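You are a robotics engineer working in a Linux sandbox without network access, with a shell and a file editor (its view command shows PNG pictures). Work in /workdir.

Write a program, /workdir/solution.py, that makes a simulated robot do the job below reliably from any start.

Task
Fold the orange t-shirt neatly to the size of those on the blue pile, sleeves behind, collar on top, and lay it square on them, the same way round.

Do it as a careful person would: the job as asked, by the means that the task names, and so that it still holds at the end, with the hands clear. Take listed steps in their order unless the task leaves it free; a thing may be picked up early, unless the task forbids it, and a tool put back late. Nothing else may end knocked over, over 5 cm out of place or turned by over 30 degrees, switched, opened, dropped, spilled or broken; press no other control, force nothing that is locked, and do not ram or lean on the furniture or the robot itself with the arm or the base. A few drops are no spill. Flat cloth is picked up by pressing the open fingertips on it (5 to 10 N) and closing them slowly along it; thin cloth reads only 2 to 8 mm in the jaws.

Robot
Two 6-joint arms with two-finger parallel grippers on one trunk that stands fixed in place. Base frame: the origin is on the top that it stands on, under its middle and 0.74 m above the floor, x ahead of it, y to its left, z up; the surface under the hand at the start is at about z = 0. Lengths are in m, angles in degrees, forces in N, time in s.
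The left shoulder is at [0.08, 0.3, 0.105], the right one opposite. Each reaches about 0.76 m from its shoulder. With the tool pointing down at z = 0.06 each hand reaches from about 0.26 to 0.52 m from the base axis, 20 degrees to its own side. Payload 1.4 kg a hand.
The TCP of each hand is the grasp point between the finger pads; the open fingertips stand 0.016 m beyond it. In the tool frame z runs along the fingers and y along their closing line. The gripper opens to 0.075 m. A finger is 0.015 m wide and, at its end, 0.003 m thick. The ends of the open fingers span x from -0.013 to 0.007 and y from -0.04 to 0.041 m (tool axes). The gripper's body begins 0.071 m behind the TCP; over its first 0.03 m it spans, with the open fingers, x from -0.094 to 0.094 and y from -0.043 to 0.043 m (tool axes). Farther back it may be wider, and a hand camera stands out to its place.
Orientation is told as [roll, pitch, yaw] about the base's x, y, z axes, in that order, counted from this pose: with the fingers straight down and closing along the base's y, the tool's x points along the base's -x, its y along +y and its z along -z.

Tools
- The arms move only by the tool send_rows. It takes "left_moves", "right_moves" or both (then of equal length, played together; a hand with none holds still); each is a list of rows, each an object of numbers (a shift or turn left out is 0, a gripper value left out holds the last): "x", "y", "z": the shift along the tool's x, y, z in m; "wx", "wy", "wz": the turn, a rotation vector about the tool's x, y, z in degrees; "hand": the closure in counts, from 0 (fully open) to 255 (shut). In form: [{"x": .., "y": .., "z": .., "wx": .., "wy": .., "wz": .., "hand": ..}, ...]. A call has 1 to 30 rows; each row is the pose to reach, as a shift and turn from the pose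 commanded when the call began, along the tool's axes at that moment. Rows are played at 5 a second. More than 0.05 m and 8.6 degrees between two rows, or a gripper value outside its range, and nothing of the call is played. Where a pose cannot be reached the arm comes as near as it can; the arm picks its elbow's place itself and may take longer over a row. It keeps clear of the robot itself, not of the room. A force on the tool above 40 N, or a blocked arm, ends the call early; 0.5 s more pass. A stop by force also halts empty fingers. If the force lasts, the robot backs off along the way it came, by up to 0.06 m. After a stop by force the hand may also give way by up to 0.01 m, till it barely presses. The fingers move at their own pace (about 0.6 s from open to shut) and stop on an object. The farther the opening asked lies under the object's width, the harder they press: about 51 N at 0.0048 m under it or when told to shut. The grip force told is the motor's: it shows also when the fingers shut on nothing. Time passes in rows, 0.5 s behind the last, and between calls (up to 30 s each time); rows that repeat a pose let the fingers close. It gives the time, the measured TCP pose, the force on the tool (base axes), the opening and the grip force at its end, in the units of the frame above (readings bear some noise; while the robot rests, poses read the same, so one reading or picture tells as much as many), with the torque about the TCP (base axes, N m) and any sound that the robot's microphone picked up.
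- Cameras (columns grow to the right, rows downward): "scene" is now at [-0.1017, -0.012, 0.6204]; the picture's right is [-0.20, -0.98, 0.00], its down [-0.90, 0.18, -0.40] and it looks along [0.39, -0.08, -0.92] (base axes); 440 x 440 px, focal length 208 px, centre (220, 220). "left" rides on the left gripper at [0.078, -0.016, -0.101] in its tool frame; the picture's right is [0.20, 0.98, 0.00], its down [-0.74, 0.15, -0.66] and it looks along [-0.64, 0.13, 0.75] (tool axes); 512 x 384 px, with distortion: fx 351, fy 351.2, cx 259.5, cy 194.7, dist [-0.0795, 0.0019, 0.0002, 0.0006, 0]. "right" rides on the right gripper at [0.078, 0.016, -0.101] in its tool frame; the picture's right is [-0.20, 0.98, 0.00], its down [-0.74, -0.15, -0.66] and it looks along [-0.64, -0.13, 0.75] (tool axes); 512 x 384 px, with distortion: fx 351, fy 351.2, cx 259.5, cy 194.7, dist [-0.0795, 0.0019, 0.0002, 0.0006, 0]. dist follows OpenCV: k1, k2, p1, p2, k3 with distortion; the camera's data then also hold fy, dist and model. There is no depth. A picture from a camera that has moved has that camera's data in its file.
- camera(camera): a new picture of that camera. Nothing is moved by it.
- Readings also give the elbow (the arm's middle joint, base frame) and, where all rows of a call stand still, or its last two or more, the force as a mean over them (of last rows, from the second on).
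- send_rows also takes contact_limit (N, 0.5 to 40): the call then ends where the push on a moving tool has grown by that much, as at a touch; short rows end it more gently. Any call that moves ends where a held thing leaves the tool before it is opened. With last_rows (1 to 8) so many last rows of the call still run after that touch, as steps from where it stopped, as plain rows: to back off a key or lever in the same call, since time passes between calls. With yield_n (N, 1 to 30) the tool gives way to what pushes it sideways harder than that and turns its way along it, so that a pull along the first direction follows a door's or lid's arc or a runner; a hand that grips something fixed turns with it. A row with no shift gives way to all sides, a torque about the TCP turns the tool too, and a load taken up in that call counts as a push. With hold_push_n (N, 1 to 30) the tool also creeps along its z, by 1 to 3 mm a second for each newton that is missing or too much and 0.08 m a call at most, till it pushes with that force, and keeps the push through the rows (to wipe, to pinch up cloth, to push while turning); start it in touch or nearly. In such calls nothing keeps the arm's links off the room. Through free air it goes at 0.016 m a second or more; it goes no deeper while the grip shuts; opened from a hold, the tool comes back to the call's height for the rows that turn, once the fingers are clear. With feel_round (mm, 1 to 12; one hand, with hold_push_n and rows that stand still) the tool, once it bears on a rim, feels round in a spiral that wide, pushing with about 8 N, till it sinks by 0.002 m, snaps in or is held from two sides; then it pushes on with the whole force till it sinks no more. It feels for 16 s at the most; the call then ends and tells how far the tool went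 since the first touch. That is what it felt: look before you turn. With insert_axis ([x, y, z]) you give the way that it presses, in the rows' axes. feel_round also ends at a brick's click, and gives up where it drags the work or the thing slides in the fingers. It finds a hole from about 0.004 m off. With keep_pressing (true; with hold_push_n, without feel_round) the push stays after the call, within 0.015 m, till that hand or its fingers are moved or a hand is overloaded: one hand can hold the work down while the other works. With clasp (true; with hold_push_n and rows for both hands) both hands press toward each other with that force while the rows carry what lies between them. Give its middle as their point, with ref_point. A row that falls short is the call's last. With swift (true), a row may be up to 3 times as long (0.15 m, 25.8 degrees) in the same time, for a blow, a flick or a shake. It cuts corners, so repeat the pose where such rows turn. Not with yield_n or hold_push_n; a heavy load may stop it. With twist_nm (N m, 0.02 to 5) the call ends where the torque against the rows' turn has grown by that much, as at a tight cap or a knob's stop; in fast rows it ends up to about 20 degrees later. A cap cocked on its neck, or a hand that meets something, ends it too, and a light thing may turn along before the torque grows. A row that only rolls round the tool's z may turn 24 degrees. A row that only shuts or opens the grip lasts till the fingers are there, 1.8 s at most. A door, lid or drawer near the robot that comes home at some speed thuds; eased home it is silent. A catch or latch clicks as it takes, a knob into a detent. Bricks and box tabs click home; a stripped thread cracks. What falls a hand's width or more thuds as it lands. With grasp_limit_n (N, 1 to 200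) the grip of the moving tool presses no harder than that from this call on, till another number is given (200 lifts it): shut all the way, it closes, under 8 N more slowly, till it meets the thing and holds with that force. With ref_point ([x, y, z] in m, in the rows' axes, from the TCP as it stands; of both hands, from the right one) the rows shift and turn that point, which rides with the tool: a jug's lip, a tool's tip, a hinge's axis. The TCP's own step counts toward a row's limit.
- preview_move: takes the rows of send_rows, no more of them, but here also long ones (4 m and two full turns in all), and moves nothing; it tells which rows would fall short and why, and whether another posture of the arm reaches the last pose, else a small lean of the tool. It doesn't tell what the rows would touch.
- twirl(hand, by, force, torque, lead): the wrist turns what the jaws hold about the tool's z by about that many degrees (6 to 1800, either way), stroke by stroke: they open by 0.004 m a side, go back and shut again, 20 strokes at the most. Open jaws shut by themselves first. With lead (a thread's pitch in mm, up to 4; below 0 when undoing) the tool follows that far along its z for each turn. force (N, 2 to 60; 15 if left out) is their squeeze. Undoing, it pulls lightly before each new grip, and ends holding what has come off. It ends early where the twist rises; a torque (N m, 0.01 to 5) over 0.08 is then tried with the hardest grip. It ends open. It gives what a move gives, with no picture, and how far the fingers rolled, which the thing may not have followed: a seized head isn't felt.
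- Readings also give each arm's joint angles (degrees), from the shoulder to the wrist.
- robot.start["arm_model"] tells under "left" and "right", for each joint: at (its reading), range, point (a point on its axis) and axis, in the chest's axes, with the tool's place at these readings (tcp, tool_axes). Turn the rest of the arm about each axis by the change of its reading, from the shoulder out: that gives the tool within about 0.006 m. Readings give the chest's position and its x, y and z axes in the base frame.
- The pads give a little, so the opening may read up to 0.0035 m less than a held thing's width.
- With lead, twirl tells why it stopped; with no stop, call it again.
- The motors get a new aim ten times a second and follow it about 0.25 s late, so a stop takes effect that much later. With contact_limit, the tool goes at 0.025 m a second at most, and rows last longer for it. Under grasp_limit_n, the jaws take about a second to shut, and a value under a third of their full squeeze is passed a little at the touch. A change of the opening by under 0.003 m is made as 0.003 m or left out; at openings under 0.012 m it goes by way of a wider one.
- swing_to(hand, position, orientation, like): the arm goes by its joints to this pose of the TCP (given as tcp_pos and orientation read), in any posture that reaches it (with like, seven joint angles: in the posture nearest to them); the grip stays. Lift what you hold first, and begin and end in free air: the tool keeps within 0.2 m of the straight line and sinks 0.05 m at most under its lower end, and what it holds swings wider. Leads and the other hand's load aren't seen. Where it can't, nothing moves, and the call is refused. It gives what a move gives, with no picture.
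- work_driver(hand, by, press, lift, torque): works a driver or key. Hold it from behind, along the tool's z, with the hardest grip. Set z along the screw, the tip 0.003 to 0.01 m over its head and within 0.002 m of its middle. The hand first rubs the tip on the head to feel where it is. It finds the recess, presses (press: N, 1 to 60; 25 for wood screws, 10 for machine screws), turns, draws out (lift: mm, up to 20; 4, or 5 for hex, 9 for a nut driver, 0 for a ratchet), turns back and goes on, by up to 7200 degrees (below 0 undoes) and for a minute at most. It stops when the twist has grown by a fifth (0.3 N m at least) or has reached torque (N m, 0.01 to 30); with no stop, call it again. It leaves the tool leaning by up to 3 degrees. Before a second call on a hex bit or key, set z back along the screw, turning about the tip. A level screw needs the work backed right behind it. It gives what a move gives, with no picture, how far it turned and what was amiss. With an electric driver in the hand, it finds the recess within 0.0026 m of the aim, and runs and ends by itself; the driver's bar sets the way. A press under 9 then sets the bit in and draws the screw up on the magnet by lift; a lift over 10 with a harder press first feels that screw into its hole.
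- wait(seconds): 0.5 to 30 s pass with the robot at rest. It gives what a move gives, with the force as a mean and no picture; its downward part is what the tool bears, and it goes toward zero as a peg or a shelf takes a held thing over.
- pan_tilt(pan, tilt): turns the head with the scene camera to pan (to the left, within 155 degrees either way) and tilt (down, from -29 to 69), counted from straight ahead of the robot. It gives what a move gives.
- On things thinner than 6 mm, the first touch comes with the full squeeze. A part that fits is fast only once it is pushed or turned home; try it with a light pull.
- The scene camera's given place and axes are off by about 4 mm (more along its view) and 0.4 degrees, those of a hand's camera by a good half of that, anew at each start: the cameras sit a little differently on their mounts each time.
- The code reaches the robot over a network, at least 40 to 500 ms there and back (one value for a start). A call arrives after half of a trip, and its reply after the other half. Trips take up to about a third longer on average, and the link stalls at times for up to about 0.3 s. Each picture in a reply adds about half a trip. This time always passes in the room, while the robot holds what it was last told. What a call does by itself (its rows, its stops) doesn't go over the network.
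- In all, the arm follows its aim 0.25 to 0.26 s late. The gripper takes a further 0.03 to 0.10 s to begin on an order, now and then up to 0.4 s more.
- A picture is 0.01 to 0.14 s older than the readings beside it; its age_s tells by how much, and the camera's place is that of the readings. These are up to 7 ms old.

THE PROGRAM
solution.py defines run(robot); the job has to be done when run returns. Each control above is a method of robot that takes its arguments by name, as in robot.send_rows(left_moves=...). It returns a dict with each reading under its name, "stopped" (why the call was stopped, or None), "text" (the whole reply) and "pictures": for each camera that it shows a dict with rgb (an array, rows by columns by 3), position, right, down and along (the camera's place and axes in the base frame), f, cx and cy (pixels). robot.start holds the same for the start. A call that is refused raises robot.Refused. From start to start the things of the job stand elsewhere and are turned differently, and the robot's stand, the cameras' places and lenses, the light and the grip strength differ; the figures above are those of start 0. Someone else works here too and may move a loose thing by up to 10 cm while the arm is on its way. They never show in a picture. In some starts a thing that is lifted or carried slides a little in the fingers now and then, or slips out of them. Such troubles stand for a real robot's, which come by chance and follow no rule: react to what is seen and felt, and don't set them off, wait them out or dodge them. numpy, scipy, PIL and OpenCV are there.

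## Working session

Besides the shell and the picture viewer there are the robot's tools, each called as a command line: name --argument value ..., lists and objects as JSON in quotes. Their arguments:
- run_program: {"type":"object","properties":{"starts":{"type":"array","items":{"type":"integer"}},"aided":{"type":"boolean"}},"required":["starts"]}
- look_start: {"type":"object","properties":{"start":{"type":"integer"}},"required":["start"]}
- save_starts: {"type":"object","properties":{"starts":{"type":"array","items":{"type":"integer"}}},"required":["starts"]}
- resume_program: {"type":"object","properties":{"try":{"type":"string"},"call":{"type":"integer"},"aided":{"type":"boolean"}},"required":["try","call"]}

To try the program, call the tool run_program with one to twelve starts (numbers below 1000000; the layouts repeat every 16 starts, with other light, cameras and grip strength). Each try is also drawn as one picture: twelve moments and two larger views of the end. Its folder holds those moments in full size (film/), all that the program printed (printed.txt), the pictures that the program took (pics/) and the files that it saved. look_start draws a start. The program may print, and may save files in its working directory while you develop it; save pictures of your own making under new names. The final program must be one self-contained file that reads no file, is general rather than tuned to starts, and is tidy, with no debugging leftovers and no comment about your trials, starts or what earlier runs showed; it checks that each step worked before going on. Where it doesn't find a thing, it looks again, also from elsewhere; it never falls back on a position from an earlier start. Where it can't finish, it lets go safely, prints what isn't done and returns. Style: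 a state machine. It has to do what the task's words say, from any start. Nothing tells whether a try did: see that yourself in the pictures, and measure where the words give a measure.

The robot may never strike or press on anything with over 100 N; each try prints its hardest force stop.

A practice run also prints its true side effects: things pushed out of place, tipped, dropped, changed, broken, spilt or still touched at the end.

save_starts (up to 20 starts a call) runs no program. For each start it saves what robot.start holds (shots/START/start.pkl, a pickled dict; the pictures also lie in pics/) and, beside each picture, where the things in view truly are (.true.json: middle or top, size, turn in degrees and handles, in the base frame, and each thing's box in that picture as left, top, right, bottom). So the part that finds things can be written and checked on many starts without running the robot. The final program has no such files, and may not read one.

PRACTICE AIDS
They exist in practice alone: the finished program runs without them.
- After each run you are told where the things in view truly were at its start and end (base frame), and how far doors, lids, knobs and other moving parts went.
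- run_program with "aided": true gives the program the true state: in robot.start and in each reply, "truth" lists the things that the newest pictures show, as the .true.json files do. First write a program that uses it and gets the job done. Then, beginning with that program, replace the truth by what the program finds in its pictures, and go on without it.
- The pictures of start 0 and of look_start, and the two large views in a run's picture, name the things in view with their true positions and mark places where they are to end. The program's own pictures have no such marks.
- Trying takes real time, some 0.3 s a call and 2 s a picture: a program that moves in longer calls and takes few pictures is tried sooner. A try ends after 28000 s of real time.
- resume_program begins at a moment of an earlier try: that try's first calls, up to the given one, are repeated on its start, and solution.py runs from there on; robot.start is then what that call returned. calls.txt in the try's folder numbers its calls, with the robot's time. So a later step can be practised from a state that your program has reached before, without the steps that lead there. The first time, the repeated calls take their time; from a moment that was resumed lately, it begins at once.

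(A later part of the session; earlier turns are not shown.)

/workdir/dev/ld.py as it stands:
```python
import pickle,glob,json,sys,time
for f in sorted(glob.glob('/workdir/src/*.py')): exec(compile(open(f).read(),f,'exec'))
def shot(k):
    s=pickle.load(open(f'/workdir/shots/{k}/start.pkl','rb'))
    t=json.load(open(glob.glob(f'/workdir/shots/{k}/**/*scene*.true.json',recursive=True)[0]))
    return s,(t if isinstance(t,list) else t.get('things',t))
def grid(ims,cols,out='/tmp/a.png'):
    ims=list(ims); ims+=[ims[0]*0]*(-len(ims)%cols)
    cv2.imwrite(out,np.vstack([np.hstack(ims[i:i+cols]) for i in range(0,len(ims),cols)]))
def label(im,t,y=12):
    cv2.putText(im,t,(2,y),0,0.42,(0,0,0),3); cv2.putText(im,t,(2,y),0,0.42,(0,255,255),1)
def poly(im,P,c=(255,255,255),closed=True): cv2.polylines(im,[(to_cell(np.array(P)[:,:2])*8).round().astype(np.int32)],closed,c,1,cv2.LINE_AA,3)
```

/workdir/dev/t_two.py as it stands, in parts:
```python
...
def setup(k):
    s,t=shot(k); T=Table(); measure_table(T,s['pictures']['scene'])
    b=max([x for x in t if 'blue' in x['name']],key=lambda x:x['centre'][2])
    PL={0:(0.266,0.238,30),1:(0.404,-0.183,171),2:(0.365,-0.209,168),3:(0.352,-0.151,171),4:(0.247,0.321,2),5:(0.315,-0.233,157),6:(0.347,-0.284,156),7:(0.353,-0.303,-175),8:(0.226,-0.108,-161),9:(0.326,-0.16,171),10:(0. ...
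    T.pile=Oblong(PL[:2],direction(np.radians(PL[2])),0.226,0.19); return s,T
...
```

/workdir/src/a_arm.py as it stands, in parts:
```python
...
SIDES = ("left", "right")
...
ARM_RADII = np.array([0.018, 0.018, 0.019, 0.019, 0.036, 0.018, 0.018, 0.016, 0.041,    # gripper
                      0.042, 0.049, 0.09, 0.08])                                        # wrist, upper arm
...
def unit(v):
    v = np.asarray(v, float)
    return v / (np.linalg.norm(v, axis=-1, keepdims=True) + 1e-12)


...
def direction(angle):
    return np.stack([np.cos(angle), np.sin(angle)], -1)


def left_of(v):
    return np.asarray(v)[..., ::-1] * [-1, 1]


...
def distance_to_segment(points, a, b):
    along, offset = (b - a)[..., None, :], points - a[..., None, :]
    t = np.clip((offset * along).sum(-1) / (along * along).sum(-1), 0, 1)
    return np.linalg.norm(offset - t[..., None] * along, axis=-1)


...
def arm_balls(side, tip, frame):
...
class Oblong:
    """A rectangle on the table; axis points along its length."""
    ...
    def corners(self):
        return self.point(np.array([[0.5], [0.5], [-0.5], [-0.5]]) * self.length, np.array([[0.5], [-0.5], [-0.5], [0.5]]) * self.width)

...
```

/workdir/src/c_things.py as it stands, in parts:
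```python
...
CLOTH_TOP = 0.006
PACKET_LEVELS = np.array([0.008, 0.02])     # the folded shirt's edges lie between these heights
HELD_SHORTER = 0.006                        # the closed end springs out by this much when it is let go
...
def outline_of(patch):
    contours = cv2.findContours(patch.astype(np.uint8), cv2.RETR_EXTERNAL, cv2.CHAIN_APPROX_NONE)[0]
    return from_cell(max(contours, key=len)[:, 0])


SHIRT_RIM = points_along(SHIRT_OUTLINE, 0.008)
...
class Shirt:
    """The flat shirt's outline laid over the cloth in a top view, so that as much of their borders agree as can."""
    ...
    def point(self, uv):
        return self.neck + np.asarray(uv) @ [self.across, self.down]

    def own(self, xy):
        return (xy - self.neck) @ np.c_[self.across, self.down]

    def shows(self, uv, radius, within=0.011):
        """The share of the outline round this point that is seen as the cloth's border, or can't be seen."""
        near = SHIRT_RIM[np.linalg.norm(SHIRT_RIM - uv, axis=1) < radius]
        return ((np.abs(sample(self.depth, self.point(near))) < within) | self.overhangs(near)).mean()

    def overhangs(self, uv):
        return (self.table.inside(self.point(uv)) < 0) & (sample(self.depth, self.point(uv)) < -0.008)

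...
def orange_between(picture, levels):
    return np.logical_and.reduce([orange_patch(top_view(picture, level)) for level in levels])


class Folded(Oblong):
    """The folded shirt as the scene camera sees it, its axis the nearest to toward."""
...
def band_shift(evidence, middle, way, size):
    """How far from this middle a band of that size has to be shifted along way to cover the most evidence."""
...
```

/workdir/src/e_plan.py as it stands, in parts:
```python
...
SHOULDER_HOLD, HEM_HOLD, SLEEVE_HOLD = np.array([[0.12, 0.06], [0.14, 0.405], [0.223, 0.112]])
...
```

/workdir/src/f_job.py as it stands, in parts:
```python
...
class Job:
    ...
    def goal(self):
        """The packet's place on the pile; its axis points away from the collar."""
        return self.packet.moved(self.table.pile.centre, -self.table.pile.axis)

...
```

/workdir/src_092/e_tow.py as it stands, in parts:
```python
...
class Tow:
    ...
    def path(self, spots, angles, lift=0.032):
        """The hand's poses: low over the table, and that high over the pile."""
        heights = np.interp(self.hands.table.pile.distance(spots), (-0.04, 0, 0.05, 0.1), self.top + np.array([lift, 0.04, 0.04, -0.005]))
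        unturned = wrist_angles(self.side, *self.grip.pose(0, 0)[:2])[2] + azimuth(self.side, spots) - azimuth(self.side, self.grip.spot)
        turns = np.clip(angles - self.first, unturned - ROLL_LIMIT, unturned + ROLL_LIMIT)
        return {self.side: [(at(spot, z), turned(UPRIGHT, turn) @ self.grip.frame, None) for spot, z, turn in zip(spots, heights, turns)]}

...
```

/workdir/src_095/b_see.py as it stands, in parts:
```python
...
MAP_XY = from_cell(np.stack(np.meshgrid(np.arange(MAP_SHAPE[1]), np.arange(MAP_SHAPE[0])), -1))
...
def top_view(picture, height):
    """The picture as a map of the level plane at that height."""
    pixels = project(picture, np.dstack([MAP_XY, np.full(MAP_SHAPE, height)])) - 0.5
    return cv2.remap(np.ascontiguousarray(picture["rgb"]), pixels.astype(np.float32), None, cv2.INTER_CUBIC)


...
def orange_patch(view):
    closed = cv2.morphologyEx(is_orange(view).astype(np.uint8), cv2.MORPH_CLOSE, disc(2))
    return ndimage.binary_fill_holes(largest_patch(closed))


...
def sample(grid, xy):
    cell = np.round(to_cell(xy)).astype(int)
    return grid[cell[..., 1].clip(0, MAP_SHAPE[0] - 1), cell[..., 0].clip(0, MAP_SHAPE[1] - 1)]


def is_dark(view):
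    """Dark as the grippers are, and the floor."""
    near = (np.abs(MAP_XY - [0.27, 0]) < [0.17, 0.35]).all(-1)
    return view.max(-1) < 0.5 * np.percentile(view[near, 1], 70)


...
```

View /tmp/a.png

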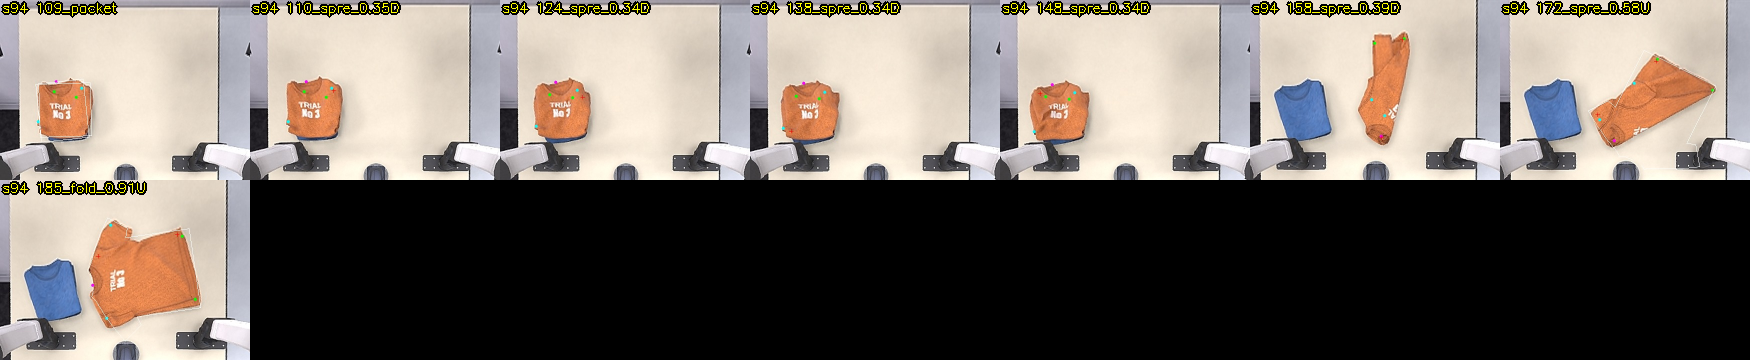

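```bash
cd /workdir; sed -n '/#2[12][0-9] t3[78][0-9] FIT/,/#229/p' runs/098_start87/log.txt | cut -c1-200 | grep -v camera | tail -16; grep -n "^ *22[3-9]" runs/098_start87/calls.txt | cut -c1-300; ls runs/098_start87/ | tr '\n' ' ' | cut -c1-300; cat > dev/t_gate.py <<'EOF'
exec(open('/workdir/dev/ld.py').read()); import re,os
exec(open('/workdir/dev/t_two.py').read().split('A=np.radians')[0])
for f in sorted(glob.glob('/workdir/runs/09[68]*/t*second*.jpg')):
    d=os.path.dirname(f); b=os.path.basename(f); st=int(d.split('start')[1]); s,T=setup(st%16); fs=1 if T.pile.centre[1]>0 else -1
    c=pickle.load(open(d+'/cam%s.pkl'%b[1:4],'rb')); t=[x for x in c['truth'] if 'orange' in x['name']][0]
    down=unit(np.mean(t['own_corners'][:2],0)[:2]-t['neck'][:2]); sh=Shirt(top_view(c['pic'],CLOTH_TOP),T,down,False); m=np.array([-fs,1])
    far=SHIRT_RIM[SHIRT_RIM[:,0]*fs<-0.05]; dep=sample(sh.depth,sh.point(far)); dep=dep[~sh.overhangs(far)]
    nxt=[os.path.basename(x)[5:-4] for x in sorted(glob.glob(d+'/t*.jpg')) if os.path.basename(x)>b][:5]
    print(st,b[1:4],'%.2f'%sh.score,'sleeve %.2f'%sh.shows(SLEEVE_HOLD*m,0.07,0.015),'far %.2f %.2f max %.3f min %.3f'%(sh.shows([-0.3*fs,0.2],0.27,0.011),sh.shows([-0.3*fs,0.2],0.27,0.016),dep.max(),dep.min()),nxt)
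EOF
python3 dev/t_gate.py
```

```text
#222 t382 FIT 0.81 up 0 exp 0 [1.0, 1.0, 0.18, 0.0, 1.0, 0.44] hem 0.43
#222 t382 fold? hem 0.982137716215456 shoulder 1.00 sleeve 0.78
#222 t382 holds {(0, 1): 5.2, (1, 0): 4.2, (4, 5): 6.3, (5, 4): 6.5, (2, 1): 6.1} doubts {0: 0.0, 1: 0.0, 2: 1.0, 4: 0.0, 5: 0.0}
#222 t382 STATE turn_over
  223 send_rows t385.3 w1840 L [0.2452, -0.0585, 0.0871] F[1.9, -2.7, 3.0] w0.0481 g0 R [0.4847, -0.0253, 0.0859] F[3.1, 3.5, 3.1] w0.0484 g0 n=5
  224 send_rows t386.4 w1841 L [0.2481, -0.0601, 0.0483] F[-5.3, 6.4, -2.1] w0.0481 g0 R [0.487, -0.0238, 0.0481] F[-1.4, 0.1, 1.4] w0.0484 g0 n=2
#225 t386 shift left [-0.006 -0.01 ] fit 0.98 lag [ 0.0002  0.0008 -0.0019] tilt 6
#226 t386 shift right [-0.006  0.012] fit 0.97 lag [-0.0005 -0.0007 -0.0023] tilt 23
  227 send_rows t389.4 w1849 L [0.2395, -0.0675, 0.0234] F[2.6, -3.7, 7.7] w0.0481 g0 R [0.4831, -0.0102, 0.023] F[3.3, 2.1, 5.2] w0.0484 g0 n=9
#227 t389 touch {'left': ([0.0016, 0.0008, -0.0131], 7.7), 'right': ([-0.0029, -0.0029, -0.0132], 5.2)}
  228 send_rows t392.4 w1869 L [0.2322, -0.0497, 0.0345] F[-1.3, 1.8, -2.6] w0.0020 g52 R [0.4659, -0.0035, 0.0364] F[-2.4, -1.6, -1.7] w0.0026 g48 n=11
#228 t392 held {'left': 0.002, 'right': 0.0026}
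  229 send_rows t393.6 w1876 L [0.2329, -0.0485, 0.1163] F[1.1, -0.7, 1.2] w0.0020 g52 R [0.4624, -0.0011, 0.1309] F[1.5, 0.6, 0.6] w0.0026 g48 n=8 | left hand out of reach, approached as far as the a
#229 t394 TROUBLE a move ended early: it fell short
223:223 385.3 s send_rows
224:224 386.4 s send_rows
225:225 386.5 s camera
226:226 386.8 s camera
227:227 389.4 s send_rows
228:228 392.4 s send_rows
229:229 393.6 s send_rows
calls.txt cam005.pkl cam019.pkl cam033.pkl cam045.pkl cam048.pkl cam049.pkl cam058.pkl cam061.pkl cam062.pkl cam073.pkl cam076.pkl cam077.pkl cam088.pkl cam091.pkl cam092.pkl cam103.pkl cam106.pkl cam107.pkl cam120.pkl cam121.pkl cam124.pkl cam125.pkl cam136.pkl cam139.pkl cam140.pkl cam154.pkl cam1
64 076 0.88 sleeve 0.82 far 0.89 0.94 max 0.005 min -0.020 ['strip', 'crossed', 'packet', 'packet', 'spre_0.41U']
66 172 0.91 sleeve 1.00 far 1.00 1.00 max 0.009 min -0.005 ['strip', 'crossed', 'packet']
67 155 0.80 sleeve 0.59 far 0.77 0.89 max 0.012 min -0.025 ['strip', 'crossed', 'packet', 'packet', 'packet']
68 132 0.79 sleeve 1.00 far 0.93 1.00 max 0.011 min -0.005 ['strip', 'crossed', 'packet', 'spre_0.42D', 'spre_0.56U']
70 105 0.96 sleeve 1.00 far 1.00 1.00 max 0.009 min -0.005 ['strip', 'crossed', 'packet', 'packet', 'packet']
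72 157 0.90 sleeve 1.00 far 1.00 1.00 max 0.009 min -0.005 ['strip', 'strip', 'strip', 'spre_0.56D', 'spre_0.57D']
73 090 0.86 sleeve 1.00 far 1.00 1.00 max 0.009 min -0.003 ['strip', 'crossed', 'packet', 'packet', 'spre_0.42D']
73 208 0.89 sleeve 1.00 far 0.96 1.00 max 0.011 min -0.007 ['strip', 'crossed', 'packet', 'packet', 'packet']
74 101 0.90 sleeve 1.00 far 1.00 1.00 max 0.008 min -0.007 ['strip', 'crossed', 'packet', 'spre_0.37D', 'spre_0.44D']
77 055 0.88 sleeve 1.00 far 1.00 1.00 max 0.011 min -0.003 ['strip', 'crossed', 'packet', 'spre_0.41D', 'spre_0.55D']
79 139 0.88 sleeve 1.00 far 0.93 0.99 max 0.018 min -0.012 ['strip', 'crossed', 'packet', 'packet', 'packet']
81 248 0.83 sleeve 1.00 far 0.94 1.00 max 0.012 min -0.003 ['strip', 'strip', 'strip', 'spre_0.52D']
84 192 0.88 sleeve 1.00 far 1.00 1.00 max 0.011 min -0.005 ['strip', 'crossed', 'packet', 'packet', 'packet']
85 204 0.79 sleeve 0.64 far 0.80 0.89 max 0.015 min -0.027 ['strip', 'crossed', 'packet', 'packet', 'packet']
87 120 0.85 sleeve 1.00 far 0.96 1.00 max 0.010 min -0.014 ['turn30_0.85D', 'fold_0.99U', 'second_0.86', 'turn30_0.86D', 'turn21_0.78U']
87 154 0.86 sleeve 0.95 far 0.89 0.93 max 0.023 min -0.017 ['turn30_0.86D', 'turn21_0.78U', 'turn30_0.95D', 'spre_0.72U', 'turn10_0.81D']
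88 162 0.88 sleeve 1.00 far 1.00 1.00 max 0.009 min -0.005 ['strip', 'crossed', 'packet', 'spre_0.44D', 'spre_0.55U']
89 101 0.82 sleeve 1.00 far 0.94 0.99 max 0.016 min -0.010 ['strip', 'crossed', 'packet', 'packet', 'packet']
90 112 0.82 sleeve 1.00 far 1.00 1.00 max 0.007 min -0.007 ['strip', 'crossed', 'packet', 'packet', 'packet']
92 072 0.87 sleeve 1.00 far 1.00 1.00 max 0.009 min -0.007 ['turn12_0.87D', 'fold_1.01U', 'second_0.91', 'turn12_0.91D', 'fold_1.06U']
92 105 0.91 sleeve 1.00 far 0.93 1.00 max 0.015 min -0.009 ['turn12_0.91D', 'fold_1.06U', 'second_0.84', 'turn12_0.84D', 'fold_1.06U']
92 139 0.84 sleeve 0.68 far 0.83 0.90 max 0.011 min -0.026 ['turn12_0.84D', 'fold_1.06U', 'second_0.87', 'strip', 'strip']
92 172 0.87 sleeve 0.86 far 0.87 0.93 max 0.021 min -0.019 ['strip', 'strip', 'strip', 'spre_0.52D', 'spre_0.53D']
93 098 0.87 sleeve 1.00 far 1.00 1.00 max 0.009 min -0.003 ['strip', 'spre_0.50D', 'fold_0.83U', 'second_0.82', 'turn30_0.82D']
93 141 0.82 sleeve 1.00 far 0.87 1.00 max 0.015 min -0.016 ['turn30_0.82D', 'fold_0.95U', 'second_0.78', 'strip', 'spre_0.55D']
93 174 0.78 sleeve 1.00 far 0.93 0.96 max 0.019 min -0.011 ['strip', 'spre_0.55D', 'spre_0.68U', 'turn23_0.76D', 'spre_0.60U']
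94 065 0.82 sleeve 1.00 far 0.96 1.00 max 0.011 min -0.008 ['strip', 'crossed', 'packet', 'packet', 'packet']
94 205 0.83 sleeve 1.00 far 0.96 1.00 max 0.011 min -0.009 ['strip', 'crossed', 'packet', 'packet', 'packet']
```

```bash
cd /workdir; cat > /tmp/t87.py <<'EOF'
exec(open('/workdir/dev/ld.py').read())
cams={'left':np.array([[0.20,0.98,0],[-0.74,0.15,-0.66],[-0.64,0.13,0.75]]),'right':np.array([[-0.20,0.98,0],[-0.74,-0.15,-0.66],[-0.64,-0.13,0.75]])}
F={}
for s,n in (('left',225),('right',226)):
    p=pickle.load(open(f'/workdir/runs/098_start87/cam{n}.pkl','rb'))['pic']; W=np.array([p['right'],p['down'],p['along']]); F[s]=Rotation.from_matrix(W.T@cams[s]).as_matrix()
for L,R in (([0.2322,-0.0497,0.0345],[0.4659,-0.0035,0.0364]),([0.2302,-0.0458,0.0892],[0.4651,-0.0025,0.1229]),([0.2301,-0.0444,0.1466],[0.4648,-0.0016,0.1783])):
    tips={'left':np.array(L)+0.016*F['left'][:,2],'right':np.array(R)+0.016*F['right'][:,2]}
    B={s:arm_balls(s,tips[s],F[s]) for s in SIDES}
    gaps=np.linalg.norm(B['left'][:,None]-B['right'],axis=-1)-ARM_RADII[:,None]-ARM_RADII
    d=distance_to_segment(B['left'],B['right'][11],B['right'][10])-ARM_RADII
    print('room %.3f'%gaps.min(),np.unravel_index(gaps.argmin(),gaps.shape),'to forearm axis',d.min().round(3),d.argmin(),B['left'][d.argmin()].round(3),B['right'][[11,10]].round(3).tolist())
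EOF
python3 /tmp/t87.py
```

```text
room 0.020 (np.int64(10), np.int64(11)) to forearm axis 0.034 10 [ 0.29  -0.043  0.269] [[0.227, -0.186, 0.296], [0.434, -0.043, 0.273]]
room -0.001 (np.int64(9), np.int64(11)) to forearm axis 0.035 9 [ 0.321 -0.088  0.247] [[0.235, -0.179, 0.285], [0.434, -0.042, 0.359]]
room -0.020 (np.int64(6), np.int64(11)) to forearm axis -0.008 9 [ 0.321 -0.087  0.304] [[0.253, -0.167, 0.259], [0.433, -0.041, 0.415]]
```

```bash
cd /workdir; cat > dev/t_seen.py <<'EOF'
exec(open('/workdir/dev/ld.py').read()); import re,os
def seen2(picture, goal, top, dw):
    evidence = np.where(orange_between(picture, top + PACKET_LEVELS), 1, is_dark(top_view(picture, top + PACKET_LEVELS.mean())) - 1)
    rear, front = (band_shift(evidence, goal.point(along, 0), left_of(goal.axis), goal.width + dw) for along in (-0.05, 0.03))
    ahead = band_shift(evidence, goal.point(-HELD_SHORTER / 2, (rear + front) / 2), goal.axis, goal.length - HELD_SHORTER - 0.01)
    return np.array([ahead,rear,front])
for d in sorted(glob.glob('/workdir/runs/09[689]_*')+glob.glob('/workdir/runs/10*')):
    L=open(d+'/log.txt').read().split('\n'); seen=None; pile=None
    for l in L:
        m=re.match(r'#(\d+) t\d+ pile \[ *(\S+) +(\S+) *\] (\S+) (\S+) (\S+)',l)
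        if m: v=list(map(float,m.groups())); pile=Oblong(v[1:3],direction(np.radians(v[3])),v[4],v[5])
        m=re.match(r'#(\d+) t\d+ SEEN',l)
        if m: seen=int(m[1])
        m=re.match(r'#(\d+) t\d+ PACKET (\S+) x (\S+)',l)
        if m:
            if seen:
                pic=lambda n:pickle.load(open(d+'/cam%03d.pkl'%n,'rb'))['pic']; p=pic(int(m[1])); goal=Oblong(pile.centre,-pile.axis,*size)
                pk=Folded(p,0.042+PACKET_LEVELS,goal.axis); true=np.r_[goal.own(pk.centre)[0],[goal.own(pk.point(a,0))[1] for a in(-0.05,0.03)]]
                ex=goal.own(outline_of(pk.patch)); ex=np.abs([ex.min(0),ex.max(0)])-[pile.length/2,pile.width/2]
                miss=np.abs(pile.own(pk.corners()) - pile.own(pile.corners()[[2, 3, 0, 1]])).max()
                f=lambda a:' '.join('%3.0f'%x for x in 1000*np.ravel(a))
                print(d[-11:],m[1],'w',f([size[1],pk.width]),'true',f(true),'| err',*[f(seen2(pic(seen),goal,0.042,dw)-true)+' |' for dw in(-0.01,0,0.008)],'miss',f([miss]),'collar,side,closed,side',f(ex),'ext',f(np.ptp(pk.own(outline_of(pk.patch)),axis=0)),'pile',f([pile.length,pile.width]))
            size=float(m[2]),float(m[3]); seen=None
EOF
python3 dev/t_seen.py
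```

```text
096_start67 198 w 204 209 true  -1  10   6 | err   2  -5  -3 |   2  -3  -2 |   2  -3  -0 | miss  23 collar,side,closed,side   7   5   1  23 ext 231 217 pile 222 190
096_start67 209 w 209 223 true  -9   2   4 | err   5  -1  -5 |   5  -1  -6 |   5  -1  -4 | miss  22 collar,side,closed,side   8  17 -12  32 ext 217 240 pile 222 190
096_start70 152 w 194 203 true  -1   3   1 | err   1  -1  -1 |   1   0  -1 |   1   1  -1 | miss  11 collar,side,closed,side  10   7   4  11 ext 235 209 pile 220 191
096_start73 256 w 192 201 true   2   3   3 | err  -1  -2  -1 |  -1  -2  -1 |  -1  -1   0 | miss  12 collar,side,closed,side  -7   7  -5  13 ext 215 210 pile 225 189
096_start79 186 w 206 210 true   3   2   2 | err  -3   0  -1 |  -3   1  -0 |  -3   2   1 | miss  12 collar,side,closed,side  -2   8   1  17 ext 231 216 pile 231 191
098_start84 230 w 184 198 true  -5  -6 -11 | err   8   0   7 |   8   1   8 |   8   1   8 | miss  21 collar,side,closed,side   9  17  -9   9 ext 222 211 pile 227 188
098_start84 244 w 198 261 true  -9  23  19 | err   8 -28 -20 |   8 -29 -21 |   8 -29 -22 | miss  61 collar,side,closed,side   3  21 -25  73 ext 206 283 pile 227 188
098_start85 247 w 197 202 true  -7   0   4 | err   5   3  -3 |   5   4  -3 |   5   4  -2 | miss  16 collar,side,closed,side  11   6  -5  16 ext 228 215 pile 227 194
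098_start89 144 w 181 187 true   7   3  -1 | err  -6   1   2 |  -6   3   2 |  -6   3   2 | miss  15 collar,side,closed,side  -6   1   6   4 ext 237 195 pile 229 192
098_start90 156 w 189 202 true   2   2  -1 | err  -4  -0   1 |  -4   0   1 |  -4   1   1 | miss  11 collar,side,closed,side  -1   8   1  14 ext 236 212 pile 233 191
098_start94 109 w 183 206 true  -0  16   9 | err   6 -18  -8 |   7 -15  -7 |   7 -16  -7 | miss  27 collar,side,closed,side   2   5  -6  29 ext 229 217 pile 233 190
098_start94 252 w 192 239 true  -3  29  22 | err   5 -43 -30 |   5 -43 -30 |   5 -45 -29 | miss  59 collar,side,closed,side  12  10  -6  58 ext 242 252 pile 233 190
```

```bash
cd /workdir; cat > dev/t_sleeve.py <<'EOF'
# sleeve ends through the folds: (toward the first-fold side, from the neck) in mm
exec(open('/workdir/dev/ld.py').read()); import re,os
for d in sorted(sum([glob.glob(f'/workdir/runs/{r}_*') for r in sys.argv[1].split(',')],[])):
    st=int(d.split('start')[1]); fs=1 if st%16 in(0,4,11,12,14) else -1; out=''
    for f in sorted(glob.glob(d+'/t*.jpg')):
        b=os.path.basename(f)
        if not re.search('second|strip|packet',b): continue
        c=pickle.load(open(d+'/cam%s.pkl'%b[1:4],'rb')); t=[x for x in c['truth'] if 'orange' in x['name']][0]; oc=np.array(t['own_corners'])[:,:2]; nk=np.array(t['neck'][:2])
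        if 'second' in b:
            dn=unit(oc[:2].mean(0)-nk); first=2+np.argmin(np.abs((oc[2:]-nk)@left_of(dn))); out=''; continue
        fl=0.042*(t['own_corners'][0][2]>0.03 and t['neck'][2]>0.038)
        m=orange_patch(top_view(c['pic'],fl+0.014)); pk=Folded(c['pic'],fl+PACKET_LEVELS,MAP_XY[m].mean(0)-nk)
        o=pk.own(oc[[first,5-first]]); o=np.c_[o[:,1]*fs*(-1 if 'strip' in b else 1),o[:,0]+pk.length/2]
        if 'strip' in b and out: continue
        out+=' | %s%s w%.0f 1st %4.0f %3.0f 2nd %4.0f %3.0f'%(b[5:7],'*' if fl else '',1000*pk.width,*(1000*o.ravel()))
        last=out
        if fl or b==os.path.basename(sorted(glob.glob(d+'/t*packet*.jpg') or [''])[-1]): print(st,'L' if fs>0 else 'R',out); out=' '
EOF
python3 dev/t_sleeve.py 096,098
```

```text
64 L  | st w177 1st  -34  88 2nd   41 137 | pa w185 1st  -26  60 2nd    1 108 | pa w184 1st  -22  60 2nd    5 109
66 R  | st w180 1st  -41 135 2nd   37 101 | pa w190 1st  -29 103 2nd   29  49
67 R  | st w189 1st  -32 100 2nd    3 105 | pa w203 1st    8 109 2nd   -2  94 | pa w204 1st   15 121 2nd    2 107 | pa* w210 1st   25 108 2nd    0  96
67 R   | pa* w223 1st   42  76 2nd  -54  51
68 L  | st w177 1st  -49 106 2nd   37  93 | pa w189 1st  -37  84 2nd  -51  62
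70 R  | st w187 1st  -27 108 2nd   19  91 | pa w195 1st  -14 108 2nd    1  88 | pa w195 1st   -9 113 2nd    5  93 | pa* w203 1st    6 108 2nd   13  97
73 R  | st w182 1st  -46 117 2nd   21  94 | pa w193 1st   52 118 2nd   22  85 | pa w192 1st   54 126 2nd   24  97 | pa* w201 1st   62 113 2nd   17  84
74 R  | st w187 1st  -26 117 2nd   22  93 | pa w198 1st   35  96 2nd   10  92
77 R  | st w160 1st  -45 110 2nd   11  97 | pa w174 1st  -20 159 2nd  -19  77
79 R  | st w190 1st  -27 119 2nd   24 110 | pa w207 1st   -5 108 2nd   10 100 | pa w206 1st  -13 111 2nd    5 105 | pa* w210 1st  -16  96 2nd    1 107
84 L  | st w173 1st  -25 115 2nd   59  94 | pa w185 1st   61  59 2nd  -90 162 | pa* w198 1st   79  51 2nd  -92 165
84 L   | pa w281 1st  101  33 2nd  -97 192
85 R  | st w178 1st  -51 122 2nd    4 136 | pa w201 1st   59 122 2nd  -43  94 | pa w197 1st   56 136 2nd  -46 109 | pa* w202 1st   61 143 2nd  -50 108
88 R  | st w182 1st  -27  98 2nd   29  89 | pa w200 1st   28  97 2nd  -20 169
89 R  | st w170 1st  -42 130 2nd   26 114 | pa w183 1st   35 138 2nd  -69 122 | pa w181 1st   34 137 2nd  -69 120 | pa* w187 1st   25 141 2nd  -71 109
90 R  | st w180 1st  -35 118 2nd   24  76 | pa w189 1st   37 105 2nd  -71  67 | pa w190 1st   43 106 2nd  -65  69 | pa* w202 1st   44 111 2nd  -76  64
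94 L  | st w173 1st  -46  89 2nd   41  94 | pa w183 1st   44  39 2nd -102 148 | pa w183 1st   43  39 2nd -102 152 | pa* w206 1st   68  21 2nd -110 150
94 L  | st w177 1st  -40  98 2nd   37  99 | pa w197 1st   11  85 2nd  -97  92 | pa w192 1st    7  87 2nd  -97  98 | pa* w239 1st   81  86 2nd -129  57
```

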